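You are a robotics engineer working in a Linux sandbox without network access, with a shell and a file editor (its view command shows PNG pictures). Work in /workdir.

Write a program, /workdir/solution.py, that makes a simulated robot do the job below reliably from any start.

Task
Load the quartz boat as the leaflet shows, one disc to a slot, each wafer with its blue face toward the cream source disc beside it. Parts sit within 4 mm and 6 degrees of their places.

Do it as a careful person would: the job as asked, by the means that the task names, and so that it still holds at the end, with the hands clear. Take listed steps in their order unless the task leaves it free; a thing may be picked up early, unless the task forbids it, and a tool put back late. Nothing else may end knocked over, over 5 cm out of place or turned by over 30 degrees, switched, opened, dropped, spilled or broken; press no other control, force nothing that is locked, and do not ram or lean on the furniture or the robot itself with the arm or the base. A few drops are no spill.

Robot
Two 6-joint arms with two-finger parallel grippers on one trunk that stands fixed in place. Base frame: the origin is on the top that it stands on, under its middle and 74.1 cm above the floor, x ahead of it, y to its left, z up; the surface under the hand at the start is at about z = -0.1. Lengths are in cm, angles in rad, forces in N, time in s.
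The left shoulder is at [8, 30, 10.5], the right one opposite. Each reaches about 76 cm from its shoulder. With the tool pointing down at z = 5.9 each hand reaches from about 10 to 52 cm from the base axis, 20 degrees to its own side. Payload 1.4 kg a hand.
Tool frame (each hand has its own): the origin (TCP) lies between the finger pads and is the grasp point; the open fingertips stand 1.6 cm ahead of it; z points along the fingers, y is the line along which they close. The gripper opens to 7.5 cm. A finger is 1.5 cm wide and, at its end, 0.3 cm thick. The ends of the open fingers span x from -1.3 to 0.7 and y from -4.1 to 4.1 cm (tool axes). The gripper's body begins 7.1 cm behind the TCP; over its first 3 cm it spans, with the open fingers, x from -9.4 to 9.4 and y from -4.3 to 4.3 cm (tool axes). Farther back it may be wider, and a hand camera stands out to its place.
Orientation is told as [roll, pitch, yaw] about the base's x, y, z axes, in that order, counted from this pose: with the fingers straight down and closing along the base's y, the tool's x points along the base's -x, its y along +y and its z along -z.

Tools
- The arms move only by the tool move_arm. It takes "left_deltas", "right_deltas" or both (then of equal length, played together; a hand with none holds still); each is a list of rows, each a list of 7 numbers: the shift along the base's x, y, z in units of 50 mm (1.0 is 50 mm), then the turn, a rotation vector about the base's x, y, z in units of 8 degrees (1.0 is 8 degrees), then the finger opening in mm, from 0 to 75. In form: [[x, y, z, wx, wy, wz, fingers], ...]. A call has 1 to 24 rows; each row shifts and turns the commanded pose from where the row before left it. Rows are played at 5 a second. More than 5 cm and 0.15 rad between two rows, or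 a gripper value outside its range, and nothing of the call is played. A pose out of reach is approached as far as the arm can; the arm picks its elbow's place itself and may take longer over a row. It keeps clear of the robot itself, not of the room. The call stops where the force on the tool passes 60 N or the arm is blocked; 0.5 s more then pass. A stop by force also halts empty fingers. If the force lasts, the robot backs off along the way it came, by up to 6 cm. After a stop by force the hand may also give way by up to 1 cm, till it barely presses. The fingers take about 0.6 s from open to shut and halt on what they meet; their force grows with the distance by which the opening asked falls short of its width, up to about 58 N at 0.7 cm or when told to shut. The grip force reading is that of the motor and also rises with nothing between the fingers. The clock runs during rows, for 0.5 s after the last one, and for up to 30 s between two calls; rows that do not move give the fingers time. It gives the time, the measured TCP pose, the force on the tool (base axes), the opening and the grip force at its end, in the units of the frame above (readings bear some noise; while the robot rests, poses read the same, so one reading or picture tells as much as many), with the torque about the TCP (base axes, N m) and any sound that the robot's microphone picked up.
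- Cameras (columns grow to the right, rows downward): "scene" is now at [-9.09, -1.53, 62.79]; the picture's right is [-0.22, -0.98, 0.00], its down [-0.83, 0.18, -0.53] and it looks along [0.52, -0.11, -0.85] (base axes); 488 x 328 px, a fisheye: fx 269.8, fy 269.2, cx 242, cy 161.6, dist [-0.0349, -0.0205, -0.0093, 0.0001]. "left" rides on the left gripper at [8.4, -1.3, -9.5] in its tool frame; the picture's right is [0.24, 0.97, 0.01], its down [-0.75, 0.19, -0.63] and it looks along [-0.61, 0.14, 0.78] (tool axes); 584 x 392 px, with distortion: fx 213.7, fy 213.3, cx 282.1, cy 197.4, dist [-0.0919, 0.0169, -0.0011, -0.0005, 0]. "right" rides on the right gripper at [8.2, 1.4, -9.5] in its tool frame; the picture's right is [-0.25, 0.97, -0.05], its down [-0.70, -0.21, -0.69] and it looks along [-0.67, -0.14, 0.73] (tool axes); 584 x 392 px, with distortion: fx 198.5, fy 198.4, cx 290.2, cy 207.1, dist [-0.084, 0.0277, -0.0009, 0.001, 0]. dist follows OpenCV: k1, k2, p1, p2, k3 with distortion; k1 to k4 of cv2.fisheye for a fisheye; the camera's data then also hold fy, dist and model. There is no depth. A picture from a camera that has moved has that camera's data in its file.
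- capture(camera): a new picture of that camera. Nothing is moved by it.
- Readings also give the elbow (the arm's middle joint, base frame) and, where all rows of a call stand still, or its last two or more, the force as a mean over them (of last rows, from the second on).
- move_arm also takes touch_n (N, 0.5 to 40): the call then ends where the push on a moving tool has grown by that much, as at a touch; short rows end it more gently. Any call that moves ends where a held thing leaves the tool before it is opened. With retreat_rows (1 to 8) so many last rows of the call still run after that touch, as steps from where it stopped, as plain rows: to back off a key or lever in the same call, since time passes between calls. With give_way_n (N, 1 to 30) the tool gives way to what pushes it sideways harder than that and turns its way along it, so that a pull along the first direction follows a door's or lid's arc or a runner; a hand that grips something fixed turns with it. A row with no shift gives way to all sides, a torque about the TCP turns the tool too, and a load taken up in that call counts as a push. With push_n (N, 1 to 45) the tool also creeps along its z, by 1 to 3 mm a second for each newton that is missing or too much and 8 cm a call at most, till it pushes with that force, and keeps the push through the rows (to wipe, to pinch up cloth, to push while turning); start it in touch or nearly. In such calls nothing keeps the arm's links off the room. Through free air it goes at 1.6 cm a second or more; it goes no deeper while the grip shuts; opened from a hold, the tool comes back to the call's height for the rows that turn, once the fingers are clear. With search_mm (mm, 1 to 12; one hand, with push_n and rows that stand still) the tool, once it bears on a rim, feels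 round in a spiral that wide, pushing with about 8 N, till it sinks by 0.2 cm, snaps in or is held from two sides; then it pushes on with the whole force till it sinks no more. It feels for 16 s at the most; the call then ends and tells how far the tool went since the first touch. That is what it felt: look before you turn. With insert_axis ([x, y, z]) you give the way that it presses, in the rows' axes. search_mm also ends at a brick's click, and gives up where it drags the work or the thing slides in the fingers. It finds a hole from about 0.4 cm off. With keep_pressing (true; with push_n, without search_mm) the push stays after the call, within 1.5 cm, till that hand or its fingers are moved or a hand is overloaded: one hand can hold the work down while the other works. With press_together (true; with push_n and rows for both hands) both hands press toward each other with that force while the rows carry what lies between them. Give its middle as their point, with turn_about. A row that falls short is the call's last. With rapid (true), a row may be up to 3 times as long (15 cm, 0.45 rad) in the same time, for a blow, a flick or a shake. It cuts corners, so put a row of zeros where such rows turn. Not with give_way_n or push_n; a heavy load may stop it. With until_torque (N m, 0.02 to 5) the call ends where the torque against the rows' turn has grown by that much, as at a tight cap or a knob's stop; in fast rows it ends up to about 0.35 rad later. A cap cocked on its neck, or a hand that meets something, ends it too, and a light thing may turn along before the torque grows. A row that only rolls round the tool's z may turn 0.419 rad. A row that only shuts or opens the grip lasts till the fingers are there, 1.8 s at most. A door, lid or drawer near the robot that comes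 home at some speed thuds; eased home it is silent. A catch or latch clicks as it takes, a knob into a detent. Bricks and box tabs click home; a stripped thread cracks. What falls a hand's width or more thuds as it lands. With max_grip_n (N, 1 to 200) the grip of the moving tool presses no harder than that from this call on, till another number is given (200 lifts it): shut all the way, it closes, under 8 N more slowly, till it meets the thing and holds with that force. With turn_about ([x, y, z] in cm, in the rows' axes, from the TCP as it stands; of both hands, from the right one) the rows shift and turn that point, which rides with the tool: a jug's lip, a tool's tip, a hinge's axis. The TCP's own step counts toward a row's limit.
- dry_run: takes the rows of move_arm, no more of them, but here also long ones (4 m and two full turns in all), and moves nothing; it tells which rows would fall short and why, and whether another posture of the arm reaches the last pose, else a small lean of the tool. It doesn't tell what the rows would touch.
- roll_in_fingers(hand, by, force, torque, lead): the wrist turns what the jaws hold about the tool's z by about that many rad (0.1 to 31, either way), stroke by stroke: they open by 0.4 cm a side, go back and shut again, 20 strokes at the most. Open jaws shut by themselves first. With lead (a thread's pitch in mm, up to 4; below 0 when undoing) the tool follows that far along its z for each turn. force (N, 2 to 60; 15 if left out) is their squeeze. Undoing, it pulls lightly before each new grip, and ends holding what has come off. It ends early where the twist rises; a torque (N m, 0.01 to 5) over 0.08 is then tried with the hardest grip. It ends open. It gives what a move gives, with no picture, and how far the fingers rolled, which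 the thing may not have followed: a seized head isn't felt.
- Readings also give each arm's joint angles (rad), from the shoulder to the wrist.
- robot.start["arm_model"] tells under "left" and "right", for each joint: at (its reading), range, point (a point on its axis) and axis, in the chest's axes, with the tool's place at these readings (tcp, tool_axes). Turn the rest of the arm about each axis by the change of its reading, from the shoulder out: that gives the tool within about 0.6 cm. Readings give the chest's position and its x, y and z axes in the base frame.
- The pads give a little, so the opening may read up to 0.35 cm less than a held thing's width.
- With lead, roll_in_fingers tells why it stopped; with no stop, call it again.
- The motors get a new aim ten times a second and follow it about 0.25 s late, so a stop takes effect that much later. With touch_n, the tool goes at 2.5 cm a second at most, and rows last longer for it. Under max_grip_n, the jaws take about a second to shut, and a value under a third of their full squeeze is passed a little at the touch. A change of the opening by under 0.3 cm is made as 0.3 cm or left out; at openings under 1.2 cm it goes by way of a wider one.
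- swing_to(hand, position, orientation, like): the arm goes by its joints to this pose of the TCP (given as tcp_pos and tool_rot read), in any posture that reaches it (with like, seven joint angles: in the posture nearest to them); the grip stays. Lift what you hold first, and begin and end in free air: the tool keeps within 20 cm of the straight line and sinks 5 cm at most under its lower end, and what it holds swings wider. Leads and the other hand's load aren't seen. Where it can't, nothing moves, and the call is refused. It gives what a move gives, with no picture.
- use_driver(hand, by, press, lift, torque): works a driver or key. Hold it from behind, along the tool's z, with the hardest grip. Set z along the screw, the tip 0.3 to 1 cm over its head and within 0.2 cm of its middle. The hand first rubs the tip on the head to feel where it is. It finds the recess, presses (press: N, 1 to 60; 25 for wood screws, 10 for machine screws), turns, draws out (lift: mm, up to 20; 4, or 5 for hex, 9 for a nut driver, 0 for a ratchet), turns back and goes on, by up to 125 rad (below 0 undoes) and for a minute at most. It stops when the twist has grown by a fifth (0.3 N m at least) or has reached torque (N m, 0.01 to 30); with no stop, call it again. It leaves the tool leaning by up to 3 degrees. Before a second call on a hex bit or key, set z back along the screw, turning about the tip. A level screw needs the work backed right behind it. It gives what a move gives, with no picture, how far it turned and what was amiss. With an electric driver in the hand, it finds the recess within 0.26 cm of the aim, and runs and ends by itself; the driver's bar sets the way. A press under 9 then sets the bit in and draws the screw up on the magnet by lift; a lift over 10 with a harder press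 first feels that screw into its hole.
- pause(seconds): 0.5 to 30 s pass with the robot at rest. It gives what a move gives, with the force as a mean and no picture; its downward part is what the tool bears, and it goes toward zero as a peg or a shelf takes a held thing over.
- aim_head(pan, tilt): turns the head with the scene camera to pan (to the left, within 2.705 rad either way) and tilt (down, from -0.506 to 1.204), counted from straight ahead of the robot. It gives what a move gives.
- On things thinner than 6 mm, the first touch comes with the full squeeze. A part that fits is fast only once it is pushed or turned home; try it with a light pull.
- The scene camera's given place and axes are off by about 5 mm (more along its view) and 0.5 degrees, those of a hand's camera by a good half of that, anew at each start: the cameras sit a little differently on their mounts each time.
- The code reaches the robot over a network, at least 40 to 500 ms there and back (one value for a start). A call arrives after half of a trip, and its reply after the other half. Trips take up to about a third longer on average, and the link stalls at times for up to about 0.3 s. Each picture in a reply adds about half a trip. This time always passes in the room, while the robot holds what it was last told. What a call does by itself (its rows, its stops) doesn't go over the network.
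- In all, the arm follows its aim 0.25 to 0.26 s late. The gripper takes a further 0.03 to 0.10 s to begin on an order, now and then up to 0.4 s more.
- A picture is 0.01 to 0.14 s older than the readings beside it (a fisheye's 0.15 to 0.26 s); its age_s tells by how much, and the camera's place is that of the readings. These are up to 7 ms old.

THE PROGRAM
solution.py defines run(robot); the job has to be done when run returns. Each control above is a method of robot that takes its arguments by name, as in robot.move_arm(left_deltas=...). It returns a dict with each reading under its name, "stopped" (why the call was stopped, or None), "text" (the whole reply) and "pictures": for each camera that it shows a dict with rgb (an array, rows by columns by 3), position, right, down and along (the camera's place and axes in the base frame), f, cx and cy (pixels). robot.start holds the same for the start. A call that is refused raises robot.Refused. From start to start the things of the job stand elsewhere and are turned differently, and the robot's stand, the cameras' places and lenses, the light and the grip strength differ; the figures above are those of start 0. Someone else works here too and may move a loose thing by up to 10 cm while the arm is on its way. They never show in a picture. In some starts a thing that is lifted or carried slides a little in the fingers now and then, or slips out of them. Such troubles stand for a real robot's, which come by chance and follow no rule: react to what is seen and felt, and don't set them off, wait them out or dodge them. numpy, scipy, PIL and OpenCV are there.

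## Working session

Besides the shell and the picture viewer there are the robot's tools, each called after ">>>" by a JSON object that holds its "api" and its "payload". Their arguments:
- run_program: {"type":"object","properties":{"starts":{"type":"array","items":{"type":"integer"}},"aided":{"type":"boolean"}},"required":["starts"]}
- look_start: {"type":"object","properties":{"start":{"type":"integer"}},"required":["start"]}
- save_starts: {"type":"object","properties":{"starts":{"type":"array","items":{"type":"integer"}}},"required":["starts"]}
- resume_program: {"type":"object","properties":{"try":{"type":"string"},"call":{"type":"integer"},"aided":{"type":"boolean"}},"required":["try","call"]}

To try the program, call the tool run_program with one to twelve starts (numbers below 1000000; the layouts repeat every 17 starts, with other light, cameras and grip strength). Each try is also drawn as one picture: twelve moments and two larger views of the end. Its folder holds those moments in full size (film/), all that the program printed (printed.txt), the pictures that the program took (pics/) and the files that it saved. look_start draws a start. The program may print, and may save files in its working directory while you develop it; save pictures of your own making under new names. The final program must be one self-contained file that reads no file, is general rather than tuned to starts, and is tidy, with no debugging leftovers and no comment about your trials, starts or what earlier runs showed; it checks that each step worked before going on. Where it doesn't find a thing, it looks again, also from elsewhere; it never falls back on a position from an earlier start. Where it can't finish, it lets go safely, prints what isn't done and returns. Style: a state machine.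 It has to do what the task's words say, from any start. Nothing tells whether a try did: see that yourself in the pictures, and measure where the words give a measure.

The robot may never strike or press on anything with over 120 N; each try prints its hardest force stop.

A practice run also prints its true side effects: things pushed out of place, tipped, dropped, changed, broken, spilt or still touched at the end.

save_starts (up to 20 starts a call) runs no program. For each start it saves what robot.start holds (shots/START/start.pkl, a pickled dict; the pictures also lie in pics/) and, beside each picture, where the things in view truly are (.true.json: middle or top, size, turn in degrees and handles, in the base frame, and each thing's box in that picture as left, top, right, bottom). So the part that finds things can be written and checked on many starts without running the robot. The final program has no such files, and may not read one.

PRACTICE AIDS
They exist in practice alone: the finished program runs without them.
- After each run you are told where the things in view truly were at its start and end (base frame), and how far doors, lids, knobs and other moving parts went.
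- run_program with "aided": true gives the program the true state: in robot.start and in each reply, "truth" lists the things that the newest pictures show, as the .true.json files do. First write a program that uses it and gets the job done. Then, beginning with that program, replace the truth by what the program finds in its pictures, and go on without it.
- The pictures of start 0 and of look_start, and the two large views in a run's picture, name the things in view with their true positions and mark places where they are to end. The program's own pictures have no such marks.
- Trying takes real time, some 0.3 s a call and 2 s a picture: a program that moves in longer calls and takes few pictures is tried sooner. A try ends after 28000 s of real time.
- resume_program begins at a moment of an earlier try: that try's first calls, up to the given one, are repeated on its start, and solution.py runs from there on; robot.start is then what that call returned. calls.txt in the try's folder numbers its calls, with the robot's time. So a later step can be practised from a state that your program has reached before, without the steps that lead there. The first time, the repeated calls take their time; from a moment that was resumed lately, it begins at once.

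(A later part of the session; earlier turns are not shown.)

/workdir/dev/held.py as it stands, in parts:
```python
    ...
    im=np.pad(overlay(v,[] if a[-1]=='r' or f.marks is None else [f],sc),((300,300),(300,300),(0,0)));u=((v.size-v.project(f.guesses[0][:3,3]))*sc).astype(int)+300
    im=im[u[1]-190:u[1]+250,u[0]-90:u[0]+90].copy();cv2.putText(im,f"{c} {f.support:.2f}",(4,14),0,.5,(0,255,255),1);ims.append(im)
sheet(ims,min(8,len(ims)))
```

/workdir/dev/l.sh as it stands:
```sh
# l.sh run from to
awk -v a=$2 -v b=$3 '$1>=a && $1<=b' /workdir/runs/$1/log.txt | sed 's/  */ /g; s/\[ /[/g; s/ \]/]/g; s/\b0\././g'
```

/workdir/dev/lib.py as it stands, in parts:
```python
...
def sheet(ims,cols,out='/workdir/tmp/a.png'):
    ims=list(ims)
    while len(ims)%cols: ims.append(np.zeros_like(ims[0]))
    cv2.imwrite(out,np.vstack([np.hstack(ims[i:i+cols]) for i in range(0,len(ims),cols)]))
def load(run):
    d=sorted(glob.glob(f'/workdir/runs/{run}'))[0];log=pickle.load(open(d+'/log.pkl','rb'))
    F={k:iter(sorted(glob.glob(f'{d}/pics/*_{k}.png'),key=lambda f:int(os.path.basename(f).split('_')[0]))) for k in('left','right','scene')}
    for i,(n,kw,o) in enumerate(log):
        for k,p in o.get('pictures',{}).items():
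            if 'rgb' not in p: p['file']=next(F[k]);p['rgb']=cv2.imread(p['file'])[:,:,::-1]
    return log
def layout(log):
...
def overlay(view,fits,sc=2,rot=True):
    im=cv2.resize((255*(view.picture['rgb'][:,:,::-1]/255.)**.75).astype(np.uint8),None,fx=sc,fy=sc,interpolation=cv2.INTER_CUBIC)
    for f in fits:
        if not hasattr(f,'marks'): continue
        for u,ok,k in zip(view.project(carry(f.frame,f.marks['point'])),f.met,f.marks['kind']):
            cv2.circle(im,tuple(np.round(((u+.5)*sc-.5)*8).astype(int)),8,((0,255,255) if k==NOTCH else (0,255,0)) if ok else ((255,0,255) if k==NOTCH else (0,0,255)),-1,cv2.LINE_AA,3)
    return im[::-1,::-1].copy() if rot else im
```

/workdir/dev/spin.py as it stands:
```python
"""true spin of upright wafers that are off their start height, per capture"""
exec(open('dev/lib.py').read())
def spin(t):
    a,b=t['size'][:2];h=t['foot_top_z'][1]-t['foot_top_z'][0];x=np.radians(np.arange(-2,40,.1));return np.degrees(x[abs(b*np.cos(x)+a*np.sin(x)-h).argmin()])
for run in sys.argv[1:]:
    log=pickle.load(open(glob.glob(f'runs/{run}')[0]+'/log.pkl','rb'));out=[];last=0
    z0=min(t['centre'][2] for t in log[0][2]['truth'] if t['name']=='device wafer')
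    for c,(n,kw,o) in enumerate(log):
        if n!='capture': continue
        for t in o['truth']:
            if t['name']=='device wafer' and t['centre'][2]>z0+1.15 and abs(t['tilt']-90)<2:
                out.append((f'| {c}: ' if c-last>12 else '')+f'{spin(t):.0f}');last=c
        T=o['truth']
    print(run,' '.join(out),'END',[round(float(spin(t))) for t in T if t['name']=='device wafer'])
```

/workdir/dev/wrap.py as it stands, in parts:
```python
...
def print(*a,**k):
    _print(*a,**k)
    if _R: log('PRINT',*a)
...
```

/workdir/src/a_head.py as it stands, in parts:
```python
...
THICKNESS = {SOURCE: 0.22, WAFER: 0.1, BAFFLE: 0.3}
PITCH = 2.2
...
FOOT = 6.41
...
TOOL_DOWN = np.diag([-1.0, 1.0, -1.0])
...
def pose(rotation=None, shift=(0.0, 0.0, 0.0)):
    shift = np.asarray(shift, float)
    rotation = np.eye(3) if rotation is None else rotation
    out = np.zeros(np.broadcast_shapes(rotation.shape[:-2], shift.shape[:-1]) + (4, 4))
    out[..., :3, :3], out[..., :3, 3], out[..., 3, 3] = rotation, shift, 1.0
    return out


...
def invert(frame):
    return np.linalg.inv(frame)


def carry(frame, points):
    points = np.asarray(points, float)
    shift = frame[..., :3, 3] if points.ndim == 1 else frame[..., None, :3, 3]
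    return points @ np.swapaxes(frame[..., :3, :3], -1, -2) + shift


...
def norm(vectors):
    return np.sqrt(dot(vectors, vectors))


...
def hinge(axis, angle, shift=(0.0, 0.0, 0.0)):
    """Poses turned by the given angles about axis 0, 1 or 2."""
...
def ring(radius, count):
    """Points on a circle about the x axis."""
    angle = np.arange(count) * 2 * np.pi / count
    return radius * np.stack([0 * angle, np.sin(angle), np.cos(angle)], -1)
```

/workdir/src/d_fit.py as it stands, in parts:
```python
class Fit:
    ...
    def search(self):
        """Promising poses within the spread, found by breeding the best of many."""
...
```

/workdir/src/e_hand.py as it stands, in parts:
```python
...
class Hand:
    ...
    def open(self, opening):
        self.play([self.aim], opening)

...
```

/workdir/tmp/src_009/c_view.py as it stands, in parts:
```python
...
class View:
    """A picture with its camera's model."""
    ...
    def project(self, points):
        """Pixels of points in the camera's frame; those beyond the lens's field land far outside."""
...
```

```bash
cd /workdir && export OMP_NUM_THREADS=1 OPENBLAS_NUM_THREADS=1; cat > dev/rep.py <<'E'
"""compact report of runs"""
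exec(open('dev/lib.py').read())
import re
def spin(t):
    a,b=t['size'][:2];h=t['foot_top_z'][1]-t['foot_top_z'][0];x=np.radians(np.arange(-2,40,.1));return np.degrees(x[abs(b*np.cos(x)+a*np.sin(x)-h).argmin()])
for d in sorted(sum((glob.glob(f'runs/{r}') for r in sys.argv[1:]),[])):
    log=pickle.load(open(d+'/log.pkl','rb'));F=pickle.load(open(d+'/fits.pkl','rb'));txt=open(d+'/log.txt').read().split('\n');print(d[5:],end=' ')
    TT=[o['truth'] for n,k,o in log if o.get('truth') and sum(t['name'] in('device wafer','source disc','carbide baffle') for t in o['truth'])==11 and any(t['name']=='quartz boat' for t in o['truth'])]
    if TT:
        T=TT[-1];s=layout(log)['s'];b=[t for t in T if t['name']=='quartz boat'][0];y=np.radians(b['yaw']);B=hinge(2,y,(b['centre'][0]-1.62*s*np.cos(y),b['centre'][1]-1.62*s*np.sin(y),b['foot_top_z'][0]+FOOT*s))
        D=sorted([(*carry(invert(B),t['centre']),t) for t in T if t['name'] in('device wafer','source disc','carbide baffle')],key=lambda x:x[0])
        e=np.array([(x-(i-5)*PITCH*s,y,z+.135*('wafer' in t['name'])) for i,(x,y,z,t) in enumerate(D)])
        pat=''.join('B' if 'baffle' in t['name'] else 'S' if 'source' in t['name'] else '>' if np.cos(np.radians(t['yaw']-90-b['yaw']))>0 else '<' for *_,t in D)
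        print('OK' if pat=='B>S<>S<>S<B' else pat,'err',abs(e).max(0),'tilt',max(abs(t['tilt']-90) for *_,t in D),'spin',[round(float(spin(t))) for *_,t in D if 'wafer' in t['name']],'racktilt',max(t['tilt'] for n,k,o in log for t in o.get('truth') or [] if t['name'] in('quartz boat','transfer cassette')),end=' ')
    st={};cur=None
    for l in txt:
        w=l.split()
        if len(w)>2 and w[1]=='==': st[int(w[0])]=(w[2],w[3] if len(w)>3 else '')
    best={};first={}
    for f in F:
        if f['exam']: continue
        k=(f['call'],f['name']);first.setdefault(k,f)
        if k not in best or f['merit']>best[k]['merit']+8: best[k]=f
    G={};J=[]
    for (c,nm),f in best.items():
        s_,h=st[max(k for k in st if k<c)];cam=log[c][1]['camera'];role=s_[:4].lower()+('' if not h else '.own' if h==cam else '.oth')+('.D' if nm in THICKNESS else '.F' if nm=='fingers' else '')
        G.setdefault(role,[]).append((round(f['support'],2),c))
        if f is not first[c,nm]: J.append(f'{c}{role[4:]}')
    lag=[(float(m[1]),int(m[2]),int(l.split()[0])) for l in txt for m in [re.search(r'lag (\S+) F (\d+)',l)] if m]
    print('lag',max(lag,default=0),'F',max([x[1] for x in lag],default=0),'calls',len(log))
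    print('   low:',' '.join(f'{k} '+','.join(f'{a:.2f}@{b}'[1:] for a,b in sorted(v)[:3] if a<.66) for k,v in G.items() if min(v)[0]<.66),'| jumps:',*J)
    for l in txt:
        if 'PRINT' in l and 'is loaded as' not in l or '!!' in l: print('   ',l[:200])
E
python dev/rep.py '011*'; grep " rec " runs/011_start12/log.txt | sed -n '23,44p' | sed 's/\b0\././g; s/  */ /g'
```

```text
011_start11 OK err [0.08 0.06 0.09] tilt 1 spin [1, 1, 1, 0, 1, 1] racktilt 0 lag (0.68, 3, 565) F 8 calls 593
   low: plac.own.D .63@418 plac.oth.D .58@482 | jumps: 369.own 402.own 485.oth.D
011_start12 OK err [0.14 0.13 0.03] tilt 1 spin [1, 1, 1, 1, 1, 1] racktilt 0 lag (0.61, 1, 463) F 10 calls 752
   low: pick.own .64@260,.65@306 plac.own.D .60@562,.62@565,.63@386 hand.oth.D .65@370 | jumps: 177.oth.D 232.oth.D 316.oth 346.own.D 387.oth.D 391.oth.D 394.own.D 395.oth.D 398.oth.D 406.oth.D 457.oth.D 532.own.D 539.oth.D 633.oth.D
    661 PRINT Setback in INSPECT: the boat is not loaded as it was thought to be
011_start14 OK err [0.11 0.07 0.06] tilt 1 spin [2, 1, 6, 1, 2, 1] racktilt 0 lag (0.59, 1, 614) F 9 calls 669
   low: pick.own.D .63@252 hand.own.D .64@393 | jumps: 249.own 351.own 550.own.D 551.oth.D 555.own.D 611.own
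011_start30 OK err [0.14 0.13 0.02] tilt 1 spin [0, 1, 3, 0, 1, 1] racktilt 0 lag (0.77, 7, 564) F 9 calls 621
   low:  | jumps: 174.oth 245.own 273.own.D 274.oth.D 281.oth 341.own 373.oth 448.own.D 454.oth.D 551.oth.D
661 rec boat 0 ('b', 1) .62 .88 .93 1:.11/-.02 -1:.13/.00 1:.10/.09
661 rec boat 1 ('w', 1) .73/-.5 .82/-1.0 .86/.1 1:.29/.20 -1:.17/-.00 1:.25/.22
661 rec boat 2 ('s', 1) .73 .80 .86 1:.39/-.03 -1:.46/-.02 1:.55/-.04
661 rec boat 3 ('w', -1) .85/1.8 .91/6.1 .96/6.2 -1:.17/.59 1:.25/.02
661 rec boat 4 ('w', 1) .85/-.9 .97/-.5 .98/-1.0 -1:.21/-.00 1:.24/.33
661 rec boat 5 ('s', 1) .95 .73 .82 -1:.47/-.05 1:.51/-.04
661 rec boat 6 ('w', -1) .68/-.2 .98/.2 1.00/.4 -1:.16/.47 1:.26/.01
661 rec boat 7 ('w', 1) .77/-.7 .93/.5 .91/.8 -1:.21/.01 1:.22/.49
661 rec boat 8 ('s', 1) .93 .83 .83 -1:.68/-.03 -1:.42/-.04 1:.55/-.03
661 rec boat 9 ('w', -1) .69/-2.1 .78/.5 .85/.1 -1:.34/.22 -1:.19/.28 1:.22/.01
661 rec boat 10 ('b', 1) .89 .96 .84 -1:.16/-.03 -1:.07/.06 1:.16/.03
676 rec boat 0 ('b', 1) .91 .84 .92 1:.16/.00 -1:.13/.01 1:.13/.08
676 rec boat 1 ('w', 1) .70/-4.6 .85/-.7 .82/.9 1:.36/.25 -1:.18/.01 1:.38/.13
676 rec boat 2 ('s', 1) .97 .76 .90 1:.54/-.01 -1:.47/-.02 1:.62/-.05
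676 rec boat 3 ('w', -1) .85/1.8 .96/6.2 .91/5.2 -1:.17/.57 1:.31/.03
676 rec boat 4 ('w', 1) .87/.8 .95/-.4 .79/-6.5 -1:.23/.02 1:.31/.33
676 rec boat 5 ('s', 1) .97 .76 .90 -1:.49/-.05 1:.64/-.05
676 rec boat 6 ('w', -1) .81/.2 .93/1.1 1.00/.4 -1:.18/.43 1:.30/.02
676 rec boat 7 ('w', 1) .87/.2 .94/2.4 .96/.7 -1:.23/.02 1:.23/.52
676 rec boat 8 ('s', 1) .90 .92 .89 -1:.63/-.02 -1:.44/-.05 1:.61/-.04
676 rec boat 9 ('w', -1) .77/-2.5 .82/.7 .85/-.4 -1:.36/.23 -1:.19/.23 1:.23/.01
676 rec boat 10 ('b', 1) .65 .97 .90 -1:.15/-.01 -1:.09/.10 1:.18/.03
```

```bash
cd /workdir && export OMP_NUM_THREADS=1 OPENBLAS_NUM_THREADS=1; grep "== PLACE" runs/011_start14/log.txt | tr '\n' ';'; echo; grep " rec boat [134]" runs/011_start14/log.txt | tail -4 | sed 's/\b0\././g; s/  */ /g'; python dev/spin.py 011_start{12,14,30}| sed 's/-0/0/g'; sh dev/l.sh 011_start12 384 410 | grep "fit . wafer" | cut -c1-120; rm -f tmp/a.png; cat > dev/watch.py <<'E'
"""watch.py run calls... : square crops of the disc fits"""
exec(open('dev/lib.py').read())
import types
ims=[]
for a in sys.argv[1:]:
    if '_' in a: log=load(a);F=pickle.load(open(glob.glob(f'runs/{a}')[0]+'/fits.pkl','rb'));continue
    c=int(a.rstrip('r'));v=View(list(log[c][2]['pictures'].values())[0]);fs=[types.SimpleNamespace(**f) for f in F if f['call']==c and f['name'] in THICKNESS];f=fs[-1] if fs[-1].merit>fs[0].merit+8 else fs[0]
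    u=v.project(carry(f.frame,ring(5,24)));sc=min(290/np.ptp(u,axis=0).max(),5)
    im=np.pad(overlay(v,[] if a[-1]=='r' or f.marks is None else [f],sc),((300,300),(300,300),(0,0)));u=((v.size-u.mean(0))*sc).astype(int)+300
    im=im[u[1]-180:u[1]+180,u[0]-180:u[0]+180].copy();cv2.putText(im,f"{c} {f.support:.2f}",(4,14),0,.5,(0,255,255),1);ims.append(im)
sheet(ims,min(4,len(ims)))
E
python dev/watch.py 011_start12 387 391 395 398 402 406 457 539
```

```text
84 == PLACE right 78 ('blue cassette', 1) -> 8;120 == PLACE right 78 ('blue cassette', 2) -> 5;163 == PLACE right 78 ('blue cassette', 3) -> 2;215 == PLACE right 62 ('white cassette', 0) -> 6;255 == PLACE left 78 ('white cassette', 1) -> 1;312 == PLACE right 133 ('white cassette', 2) -> 3;405 == PLACE right 77 ('white cassette', 3) -> 7;492 == PLACE right 67 ('white cassette', 4) -> 9;537 == PLACE left 80 ('white cassette', 5) -> 4;585 == PLACE right 78 ('blue cassette', 0) -> 10;631 == PLACE right 78 ('blue cassette', 4) -> 0;
666 rec boat 1 ('w', 1) .76/-3.3 .85/1.6 .83/2.2 1:.39/.28 -1:.20/.04 1:.38/.19
666 rec boat 3 ('w', -1) .85/.2 .96/-.8 .96/-.1 -1:.21/.57 1:.29/.05
666 rec boat 4 ('w', 1) .85/.1 .98/4.0 .95/3.6 -1:.28/.04 1:.27/.49
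666 rec boat 10 ('b', 1) .72 1.00 .93 -1:.18/.03 -1:.11/.09 1:.17/.08
011_start12 | 224: 0 29 25 25 -1 -1 0 0 | 266: -1 29 29 29 1 1 1 1 1 1 | 309: 0 29 30 30 0 0 0 0 | 343: 0 29 | 382: 30 30 1 1 -1 -1 3 3 0 0 5 5 4 4 4 4 | 431: 0 29 | 475: 29 29 1 1 1 1 1 1 | 510: 1 29 | 551: 29 29 1 0 1 1 | 711: 6 22 15 15 0 0 0 0 0 0 END [1, 1, 1, 1, 1, 1]
011_start14 | 200: 1 1 | 221: 1 1 0 0 1 1 | 252: 1 1 31 31 1 1 1 1 | 293: 1 1 | 318: 0 0 1 1 1 1 1 1 | 354: 1 1 | 410: 14 14 2 2 2 2 | 444: 1 1 | 497: 16 16 0 0 1 1 1 1 1 1 | 534: 1 1 16 16 2 2 2 2 1 1 4 4 END [6, 1, 2, 1, 2, 1]
011_start30 | 212: 0 0 16 16 1 1 1 1 | 259: 1 1 15 15 1 1 1 1 4 4 | 303: 0 14 15 15 1 1 0 0 | 347: 1 0 | 372: 1 1 1 1 1 1 0 0 | 408: 1 1 | 435: 1 1 1 1 1 1 3 3 | 478: 1 0 | 502: 1 1 1 1 1 1 END [1, 1, 0, 0, 3, 1]
386 fit l wafer 48 .63 m 30 chi .6 [-. -.13 -.12 .01 -. .] sd [.93 .04 .06]
386 fit l wafer 52 .70 m 36 chi .7 [-.38 .12 .14 . -.03 .14] sd [2.78 .1 .19]
387 fit r wafer 32 .62 m 5 chi 3.9 [-1.09 .04 .18 . -.17 .15] sd [.91 .02 .02]
387 fit r wafer 37 .70 m 25 chi .9 [-.8 -.1 .05 -. -.25 .18] sd [2.13 .02 .03]
390 fit l wafer 47 .64 m 29 chi .9 [.15 .01 -.08 .01 .04 -.01] sd [2.17 .05 .05]
390 fit l wafer 53 .71 m 37 chi .7 [1.15 .15 .12 -. .21 -.02] sd [3.4 .1 .18]
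391 fit r wafer 28 .56 m 14 chi 1.4 [-.3 -.03 .02 -. -.06 .06] sd [1.42 .02 .03]
391 fit r wafer 39 .78 m 29 chi 1.2 [-3.03 -.05 .07 . -.26 .34] sd [1.68 .02 .03]
394 fit l wafer 34 .50 m 16 chi .8 [.12 .02 -.22 -. .03 -.01] sd [1.74 .05 .06]
394 fit l wafer 49 .68 m 32 chi 1.2 [2.27 .25 .13 -.01 .39 -.18] sd [3.15 .1 .18]
395 fit r wafer 30 .59 m 14 chi 1.9 [-1.87 -.01 .1 -. .03 -.17] sd [1.88 .02 .02]
395 fit r wafer 40 .82 m 32 chi .9 [.45 -.01 -.14 .01 .13 -.29] sd [3.88 .01 .02]
397 fit l wafer 53 .70 m 36 chi .8 [-.1 -.23 -.12 .01 -.02 .01] sd [3.89 .04 .05]
397 fit l wafer 55 .73 m 40 chi .4 [-.45 -.14 -.06 .01 -.07 .07] sd [4.69 .1 .19]
398 fit r wafer 38 .73 m 15 chi 3.5 [2.26 .07 .24 .01 -.14 .13] sd [1.74 .02 .02]
398 fit r wafer 46 .88 m 38 chi 1.6 [5.18 -.01 .23 . -.17 .18] sd [1.78 .02 .02]
400 fit l wafer 47 .64 m 30 chi .8 [.06 .08 -.01 -.01 .04 -.02] sd [1.84 .05 .05]
400 fit l wafer 46 .63 m 23 chi 2.5 [-.71 -.1 .62 -.02 -.21 -.46] sd [3.22 .13 .19]
401 fit r wafer 37 .73 m 26 chi .8 [-.85 . .02 -.01 -.01 -.03] sd [1.42 .02 .02]
401 fit r wafer 39 .76 m 29 chi 1.0 [-3.06 -.02 .1 . -.17 .24] sd [1.52 .02 .03]
405 fit l wafer 46 .67 m 30 chi .9 [.1 .18 .04 . .03 -.01] sd [1.47 .04 .05]
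405 fit l wafer 40 .59 m 23 chi .5 [.22 -.01 .15 -. .02 -.11] sd [3.02 .12 .18]
406 fit r wafer 44 .96 m 31 chi 3.4 [.24 -.1 -.12 -.02 .11 -.15] sd [1.22 .02 .02]
406 fit r wafer 45 .96 m 42 chi .8 [-.1 -.09 -.03 -.01 .13 -.18] sd [1.9 .02 .02]
408 fit l wafer 52 .74 m 38 chi .6 [-.09 -. .15 -. -.02 .01] sd [1.95 .05 .05]
408 fit l wafer 46 .68 m 26 chi 2.3 [-2.59 -.32 .43 -. -.55 -.26] sd [3.3 .13 .2]
409 fit r wafer 42 .91 m 38 chi .8 [.44 -.09 -.05 -.01 .02 -.03] sd [1.75 .02 .02]Traceback (most recent call last):
  File "/workdir/dev/watch.py", line 7, in <module>
    c=int(a.rstrip('r'));v=View(list(log[c][2]['pictures'].values())[0]);fs=[types.SimpleNamespace(**f) for f in F if f['call']==c and f['name'] in THICKNESS];f=fs[-1] if fs[-1].merit>fs[0].merit+8 else fs[0]
                                ~~~~~~~~~~~~~~~~~~~~~~~~~~~~~~~~~~~~^^^
IndexError: list index out of range
```

View /workdir/tmp/a.png

```text
The path /workdir/tmp/a.png does not exist. Please provide a valid path.
```

```bash
cd /workdir && export OMP_NUM_THREADS=1 OPENBLAS_NUM_THREADS=1; rm -f tmp/a.png; sh dev/l.sh 011_start14 540 560 | grep "fit . wafer" | cut -c1-120; python dev/watch.py 011_start12 383 387 391 395 398 401 406 409 011_start14 543 547 551 556
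```

```text
540 fit l wafer 92 .98 m 90 chi .2 [.01 .06 . . -.01 .01] sd [.95 .09 .08]
541 fit r wafer 47 .90 m 42 chi .9 [.02 .16 .12 -.04 .04 -.05] sd [1. .03 .03]
546 fit l wafer 78 .83 m 64 chi .9 [.06 -.19 .04 -.01 -.01 .03] sd [1.02 .06 .05]
547 fit r wafer 51 .94 m 44 chi 2.1 [-.44 .11 -.14 .02 -.11 -.04] sd [.88 .02 .02]
550 fit l wafer 69 .74 m 48 chi 1.9 [.2 -.26 -.11 -.02 .03 .06] sd [.93 .04 .04]
550 fit l wafer 77 .82 m 61 chi 1.3 [.12 -.33 .01 .01 -.15 .23] sd [2.72 .12 .1]
551 fit r wafer 49 .86 m 37 chi 2.4 [-.17 .17 -.1 -.01 .14 -.23] sd [1.45 .02 .02]
551 fit r wafer 51 .89 m 45 chi 1.0 [.25 .12 -.16 -. .14 -.24] sd [1.55 .02 .02]
555 fit l wafer 56 .68 m 33 chi 2.2 [-.11 -.1 -.31 -.04 -.04 .] sd [1.61 .05 .05]
555 fit l wafer 60 .71 m 42 chi 1.1 [-1.15 .03 -.14 -. -.33 .07] sd [3.05 .12 .11]
556 fit r wafer 38 .81 m 23 chi 2.8 [-1.08 .03 -.11 -.01 .34 -.03] sd [1.67 .02 .02]
556 fit r wafer 27 .59 m 15 chi 1.1 [.56 -. -.15 . -.23 .24] sd [3.23 .02 .03]
559 fit l wafer 52 .70 m 35 chi 1.4 [-.14 -.21 -.16 -.02 -.03 -.01] sd [1.72 .05 .05]
559 fit l wafer 47 .67 m 29 chi 1.5 [.29 -.45 .03 .01 -.1 .27] sd [3.11 .13 .11]
560 fit r wafer 41 .89 m 36 chi .7 [-.24 . -.08 . .04 .01] sd [1.16 .02 .02]Traceback (most recent call last):
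  File "/workdir/dev/watch.py", line 7, in <module>
    c=int(a.rstrip('r'));v=View(list(log[c][2]['pictures'].values())[0]);fs=[types.SimpleNamespace(**f) for f in F if f['call']==c and f['name'] in THICKNESS];f=fs[-1] if fs[-1].merit>fs[0].merit+8 else fs[0]
                                ~~~~~~~~~~~~~~~~~~~~~~~~~~~~~~~~~~~~^^^
IndexError: list index out of range
```

View /workdir/tmp/a.png

```text
The path /workdir/tmp/a.png does not exist. Please provide a valid path.
```

```bash
cd /workdir && export OMP_NUM_THREADS=1 OPENBLAS_NUM_THREADS=1; rm -f tmp/a.png; python dev/watch.py 011_start12 387 391 395 398 401 406 409 409r 011_start14 541 547 551 556
```

```text
(no output)
```

View /workdir/tmp/a.png

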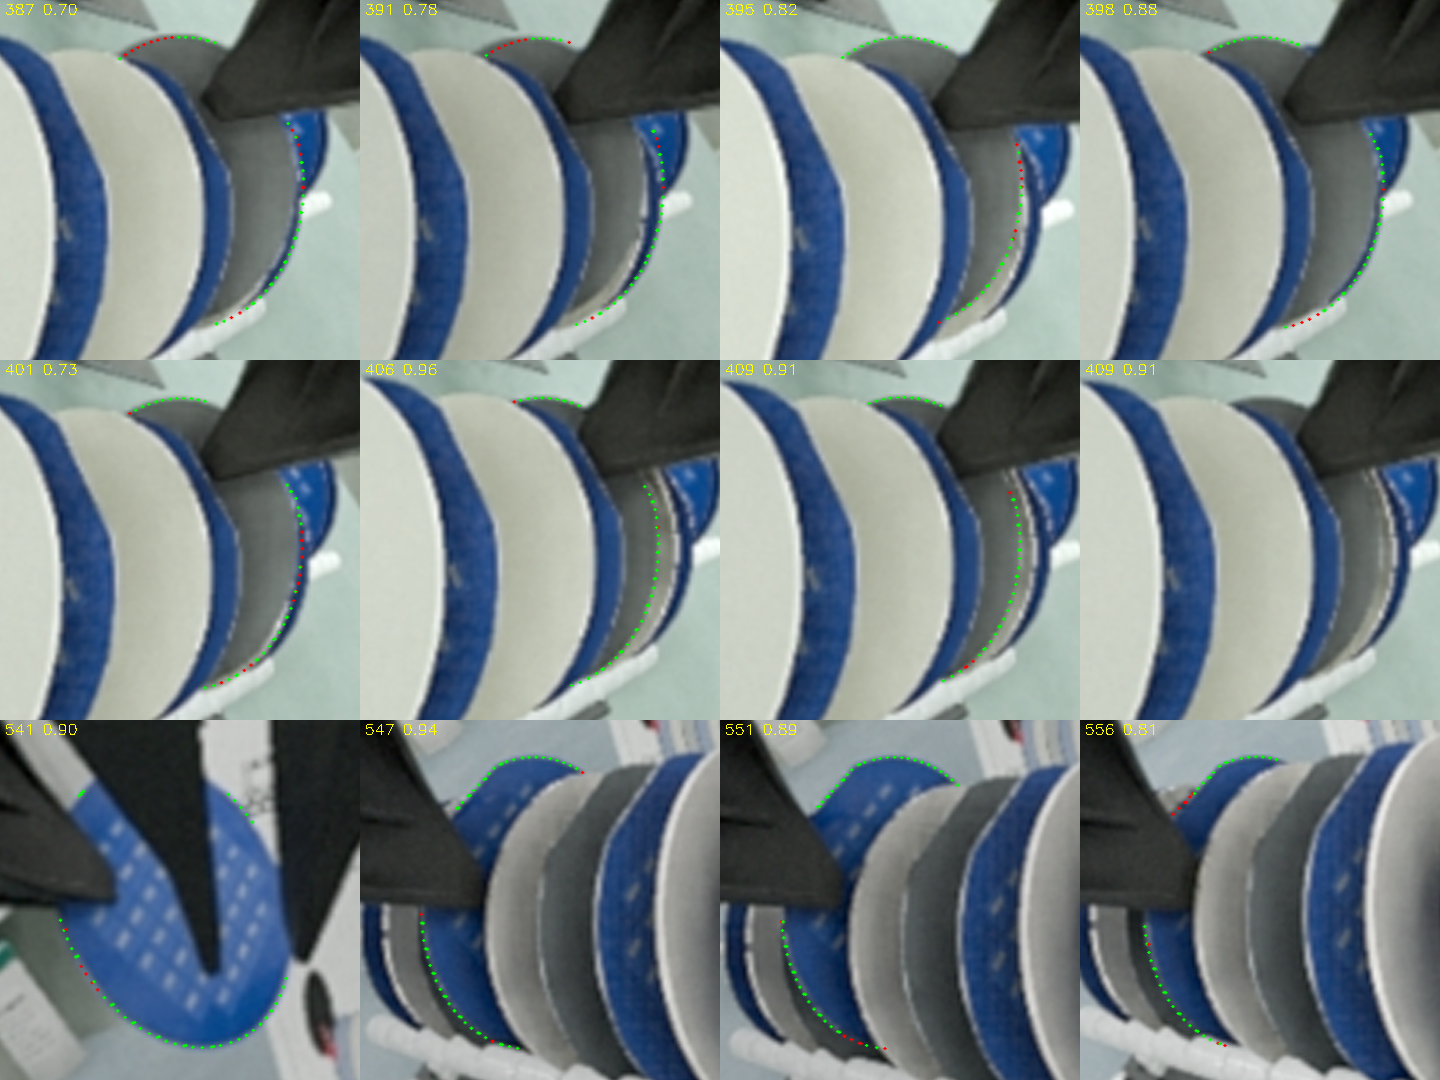

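```bash
cd /workdir && export OMP_NUM_THREADS=1 OPENBLAS_NUM_THREADS=1; cat > dev/t_true.py <<'E'
"""true disc centre in the read tool frame during PLACE: jumps between looks"""
exec(open('dev/lib.py').read())
def spin(t):
    a,b=t['size'][:2];h=t['foot_top_z'][1]-t['foot_top_z'][0];x=np.radians(np.arange(-2,40,.1));return np.degrees(x[abs(b*np.cos(x)+a*np.sin(x)-h).argmin()])
for a in sys.argv[1:]:
    if '_' in a: log=pickle.load(open(f'runs/{a}/log.pkl','rb'));print(a);continue
    h,c0,c1=a.split(',');h={'l':'left','r':'right'}[h];out=[]
    for c in range(int(c0),int(c1)+1):
        n,kw,o=log[c]
        if n!='capture' or kw['camera']!=h: continue
        r=next(log[k][2] for k in range(c,0,-1) if log[k][0]=='move_arm');T=pose(Rotation.from_euler('xyz',r[h+'_tool_rot']).as_matrix()@TOOL_DOWN,r[h+'_tcp_pos'])
        t=min(o['truth'],key=lambda t:norm((carry(invert(T),t['centre'])-(out[-1] if out else (0,0,4.4)))*[1,3,1])+9*(t['name'][:3] not in('dev','sou','car')));p=carry(invert(T),t['centre']);out.append(p)
        print('  ',c,'z',t['centre'][2],'rel',(p-out[0])[[0,2]],'spin',round(spin(t),1),'pitch',round(np.degrees(np.arctan2(T[2,0],-T[2,2])),1),'w',r[h+'_width'],r[h+'_grasp_force'])
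    print()
E
python dev/t_true.py 011_start12 l,381,409 011_start14 l,540,560 011_start30 l,263,280 l,436,456
```

```text
011_start12
   382 z 18.1 rel [0. 0.] spin 30.4 pitch -47.0 w 0.0 51.2
   386 z 8.4 rel [-0.29 -0.49] spin 0.6 pitch -16.9 w 0.0 51.0
   390 z 8.0 rel [-0.32 -0.47] spin -0.6 pitch -16.4 w 0.0 51.2
   394 z 8.0 rel [-0.32 -0.55] spin 3.0 pitch -13.4 w 0.0 51.4
   397 z 8.3 rel [-0.35 -0.53] spin 0.0 pitch -16.3 w 0.0 50.9
   400 z 8.1 rel [-0.32 -0.43] spin 4.9 pitch -21.1 w 0.0 51.4
   405 z 7.2 rel [-0.25 -0.45] spin 4.3 pitch -20.8 w 0.0 51.6
   408 z 7.4 rel [-0.27 -0.42] spin 4.3 pitch -20.6 w 0.0 51.2

011_start14
   540 z 15.7 rel [0. 0.] spin 16.4 pitch -55.0 w 0.09 2.5
   546 z 7.7 rel [-0.65  0.02] spin 1.8 pitch -39.5 w 0.09 2.8
   550 z 8.2 rel [-0.72 -0.04] spin 2.4 pitch -40.2 w 0.09 2.8
   555 z 7.1 rel [-0.67 -0.06] spin 1.2 pitch -39.4 w 0.09 3.1
   559 z 7.0 rel [-0.61 -0.04] spin 3.6 pitch -41.4 w 0.09 2.9

011_start30
   265 z 18.2 rel [0. 0.] spin 14.8 pitch -44.0 w 0.0 58.7
   270 z 7.9 rel [0.1  0.28] spin 0.6 pitch -28.8 w 0.0 58.6
   273 z 8.1 rel [0.1 0.3] spin 0.6 pitch -29.0 w 0.0 58.4
   277 z 7.2 rel [0.13 0.35] spin 4.4 pitch -24.6 w 0.0 58.7
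   280 z 6.5 rel [0.04 0.37] spin 2.5 pitch -26.5 w 0.0 59.0

   436 z 6.5 rel [0. 0.] spin 0.0 pitch -40.8 w 1.18 0.1
   441 z 6.5 rel [ 0.   -0.04] spin 0.0 pitch -40.8 w 1.18 0.0
   446 z 6.5 rel [ 0.   -0.04] spin 0.0 pitch -40.8 w 1.18 0.1
   449 z 6.5 rel [ 0.   -0.04] spin 0.0 pitch -40.8 w 1.18 0.1
   454 z 6.5 rel [ 0.   -0.04] spin 0.0 pitch -40.8 w 1.18 0.1
```

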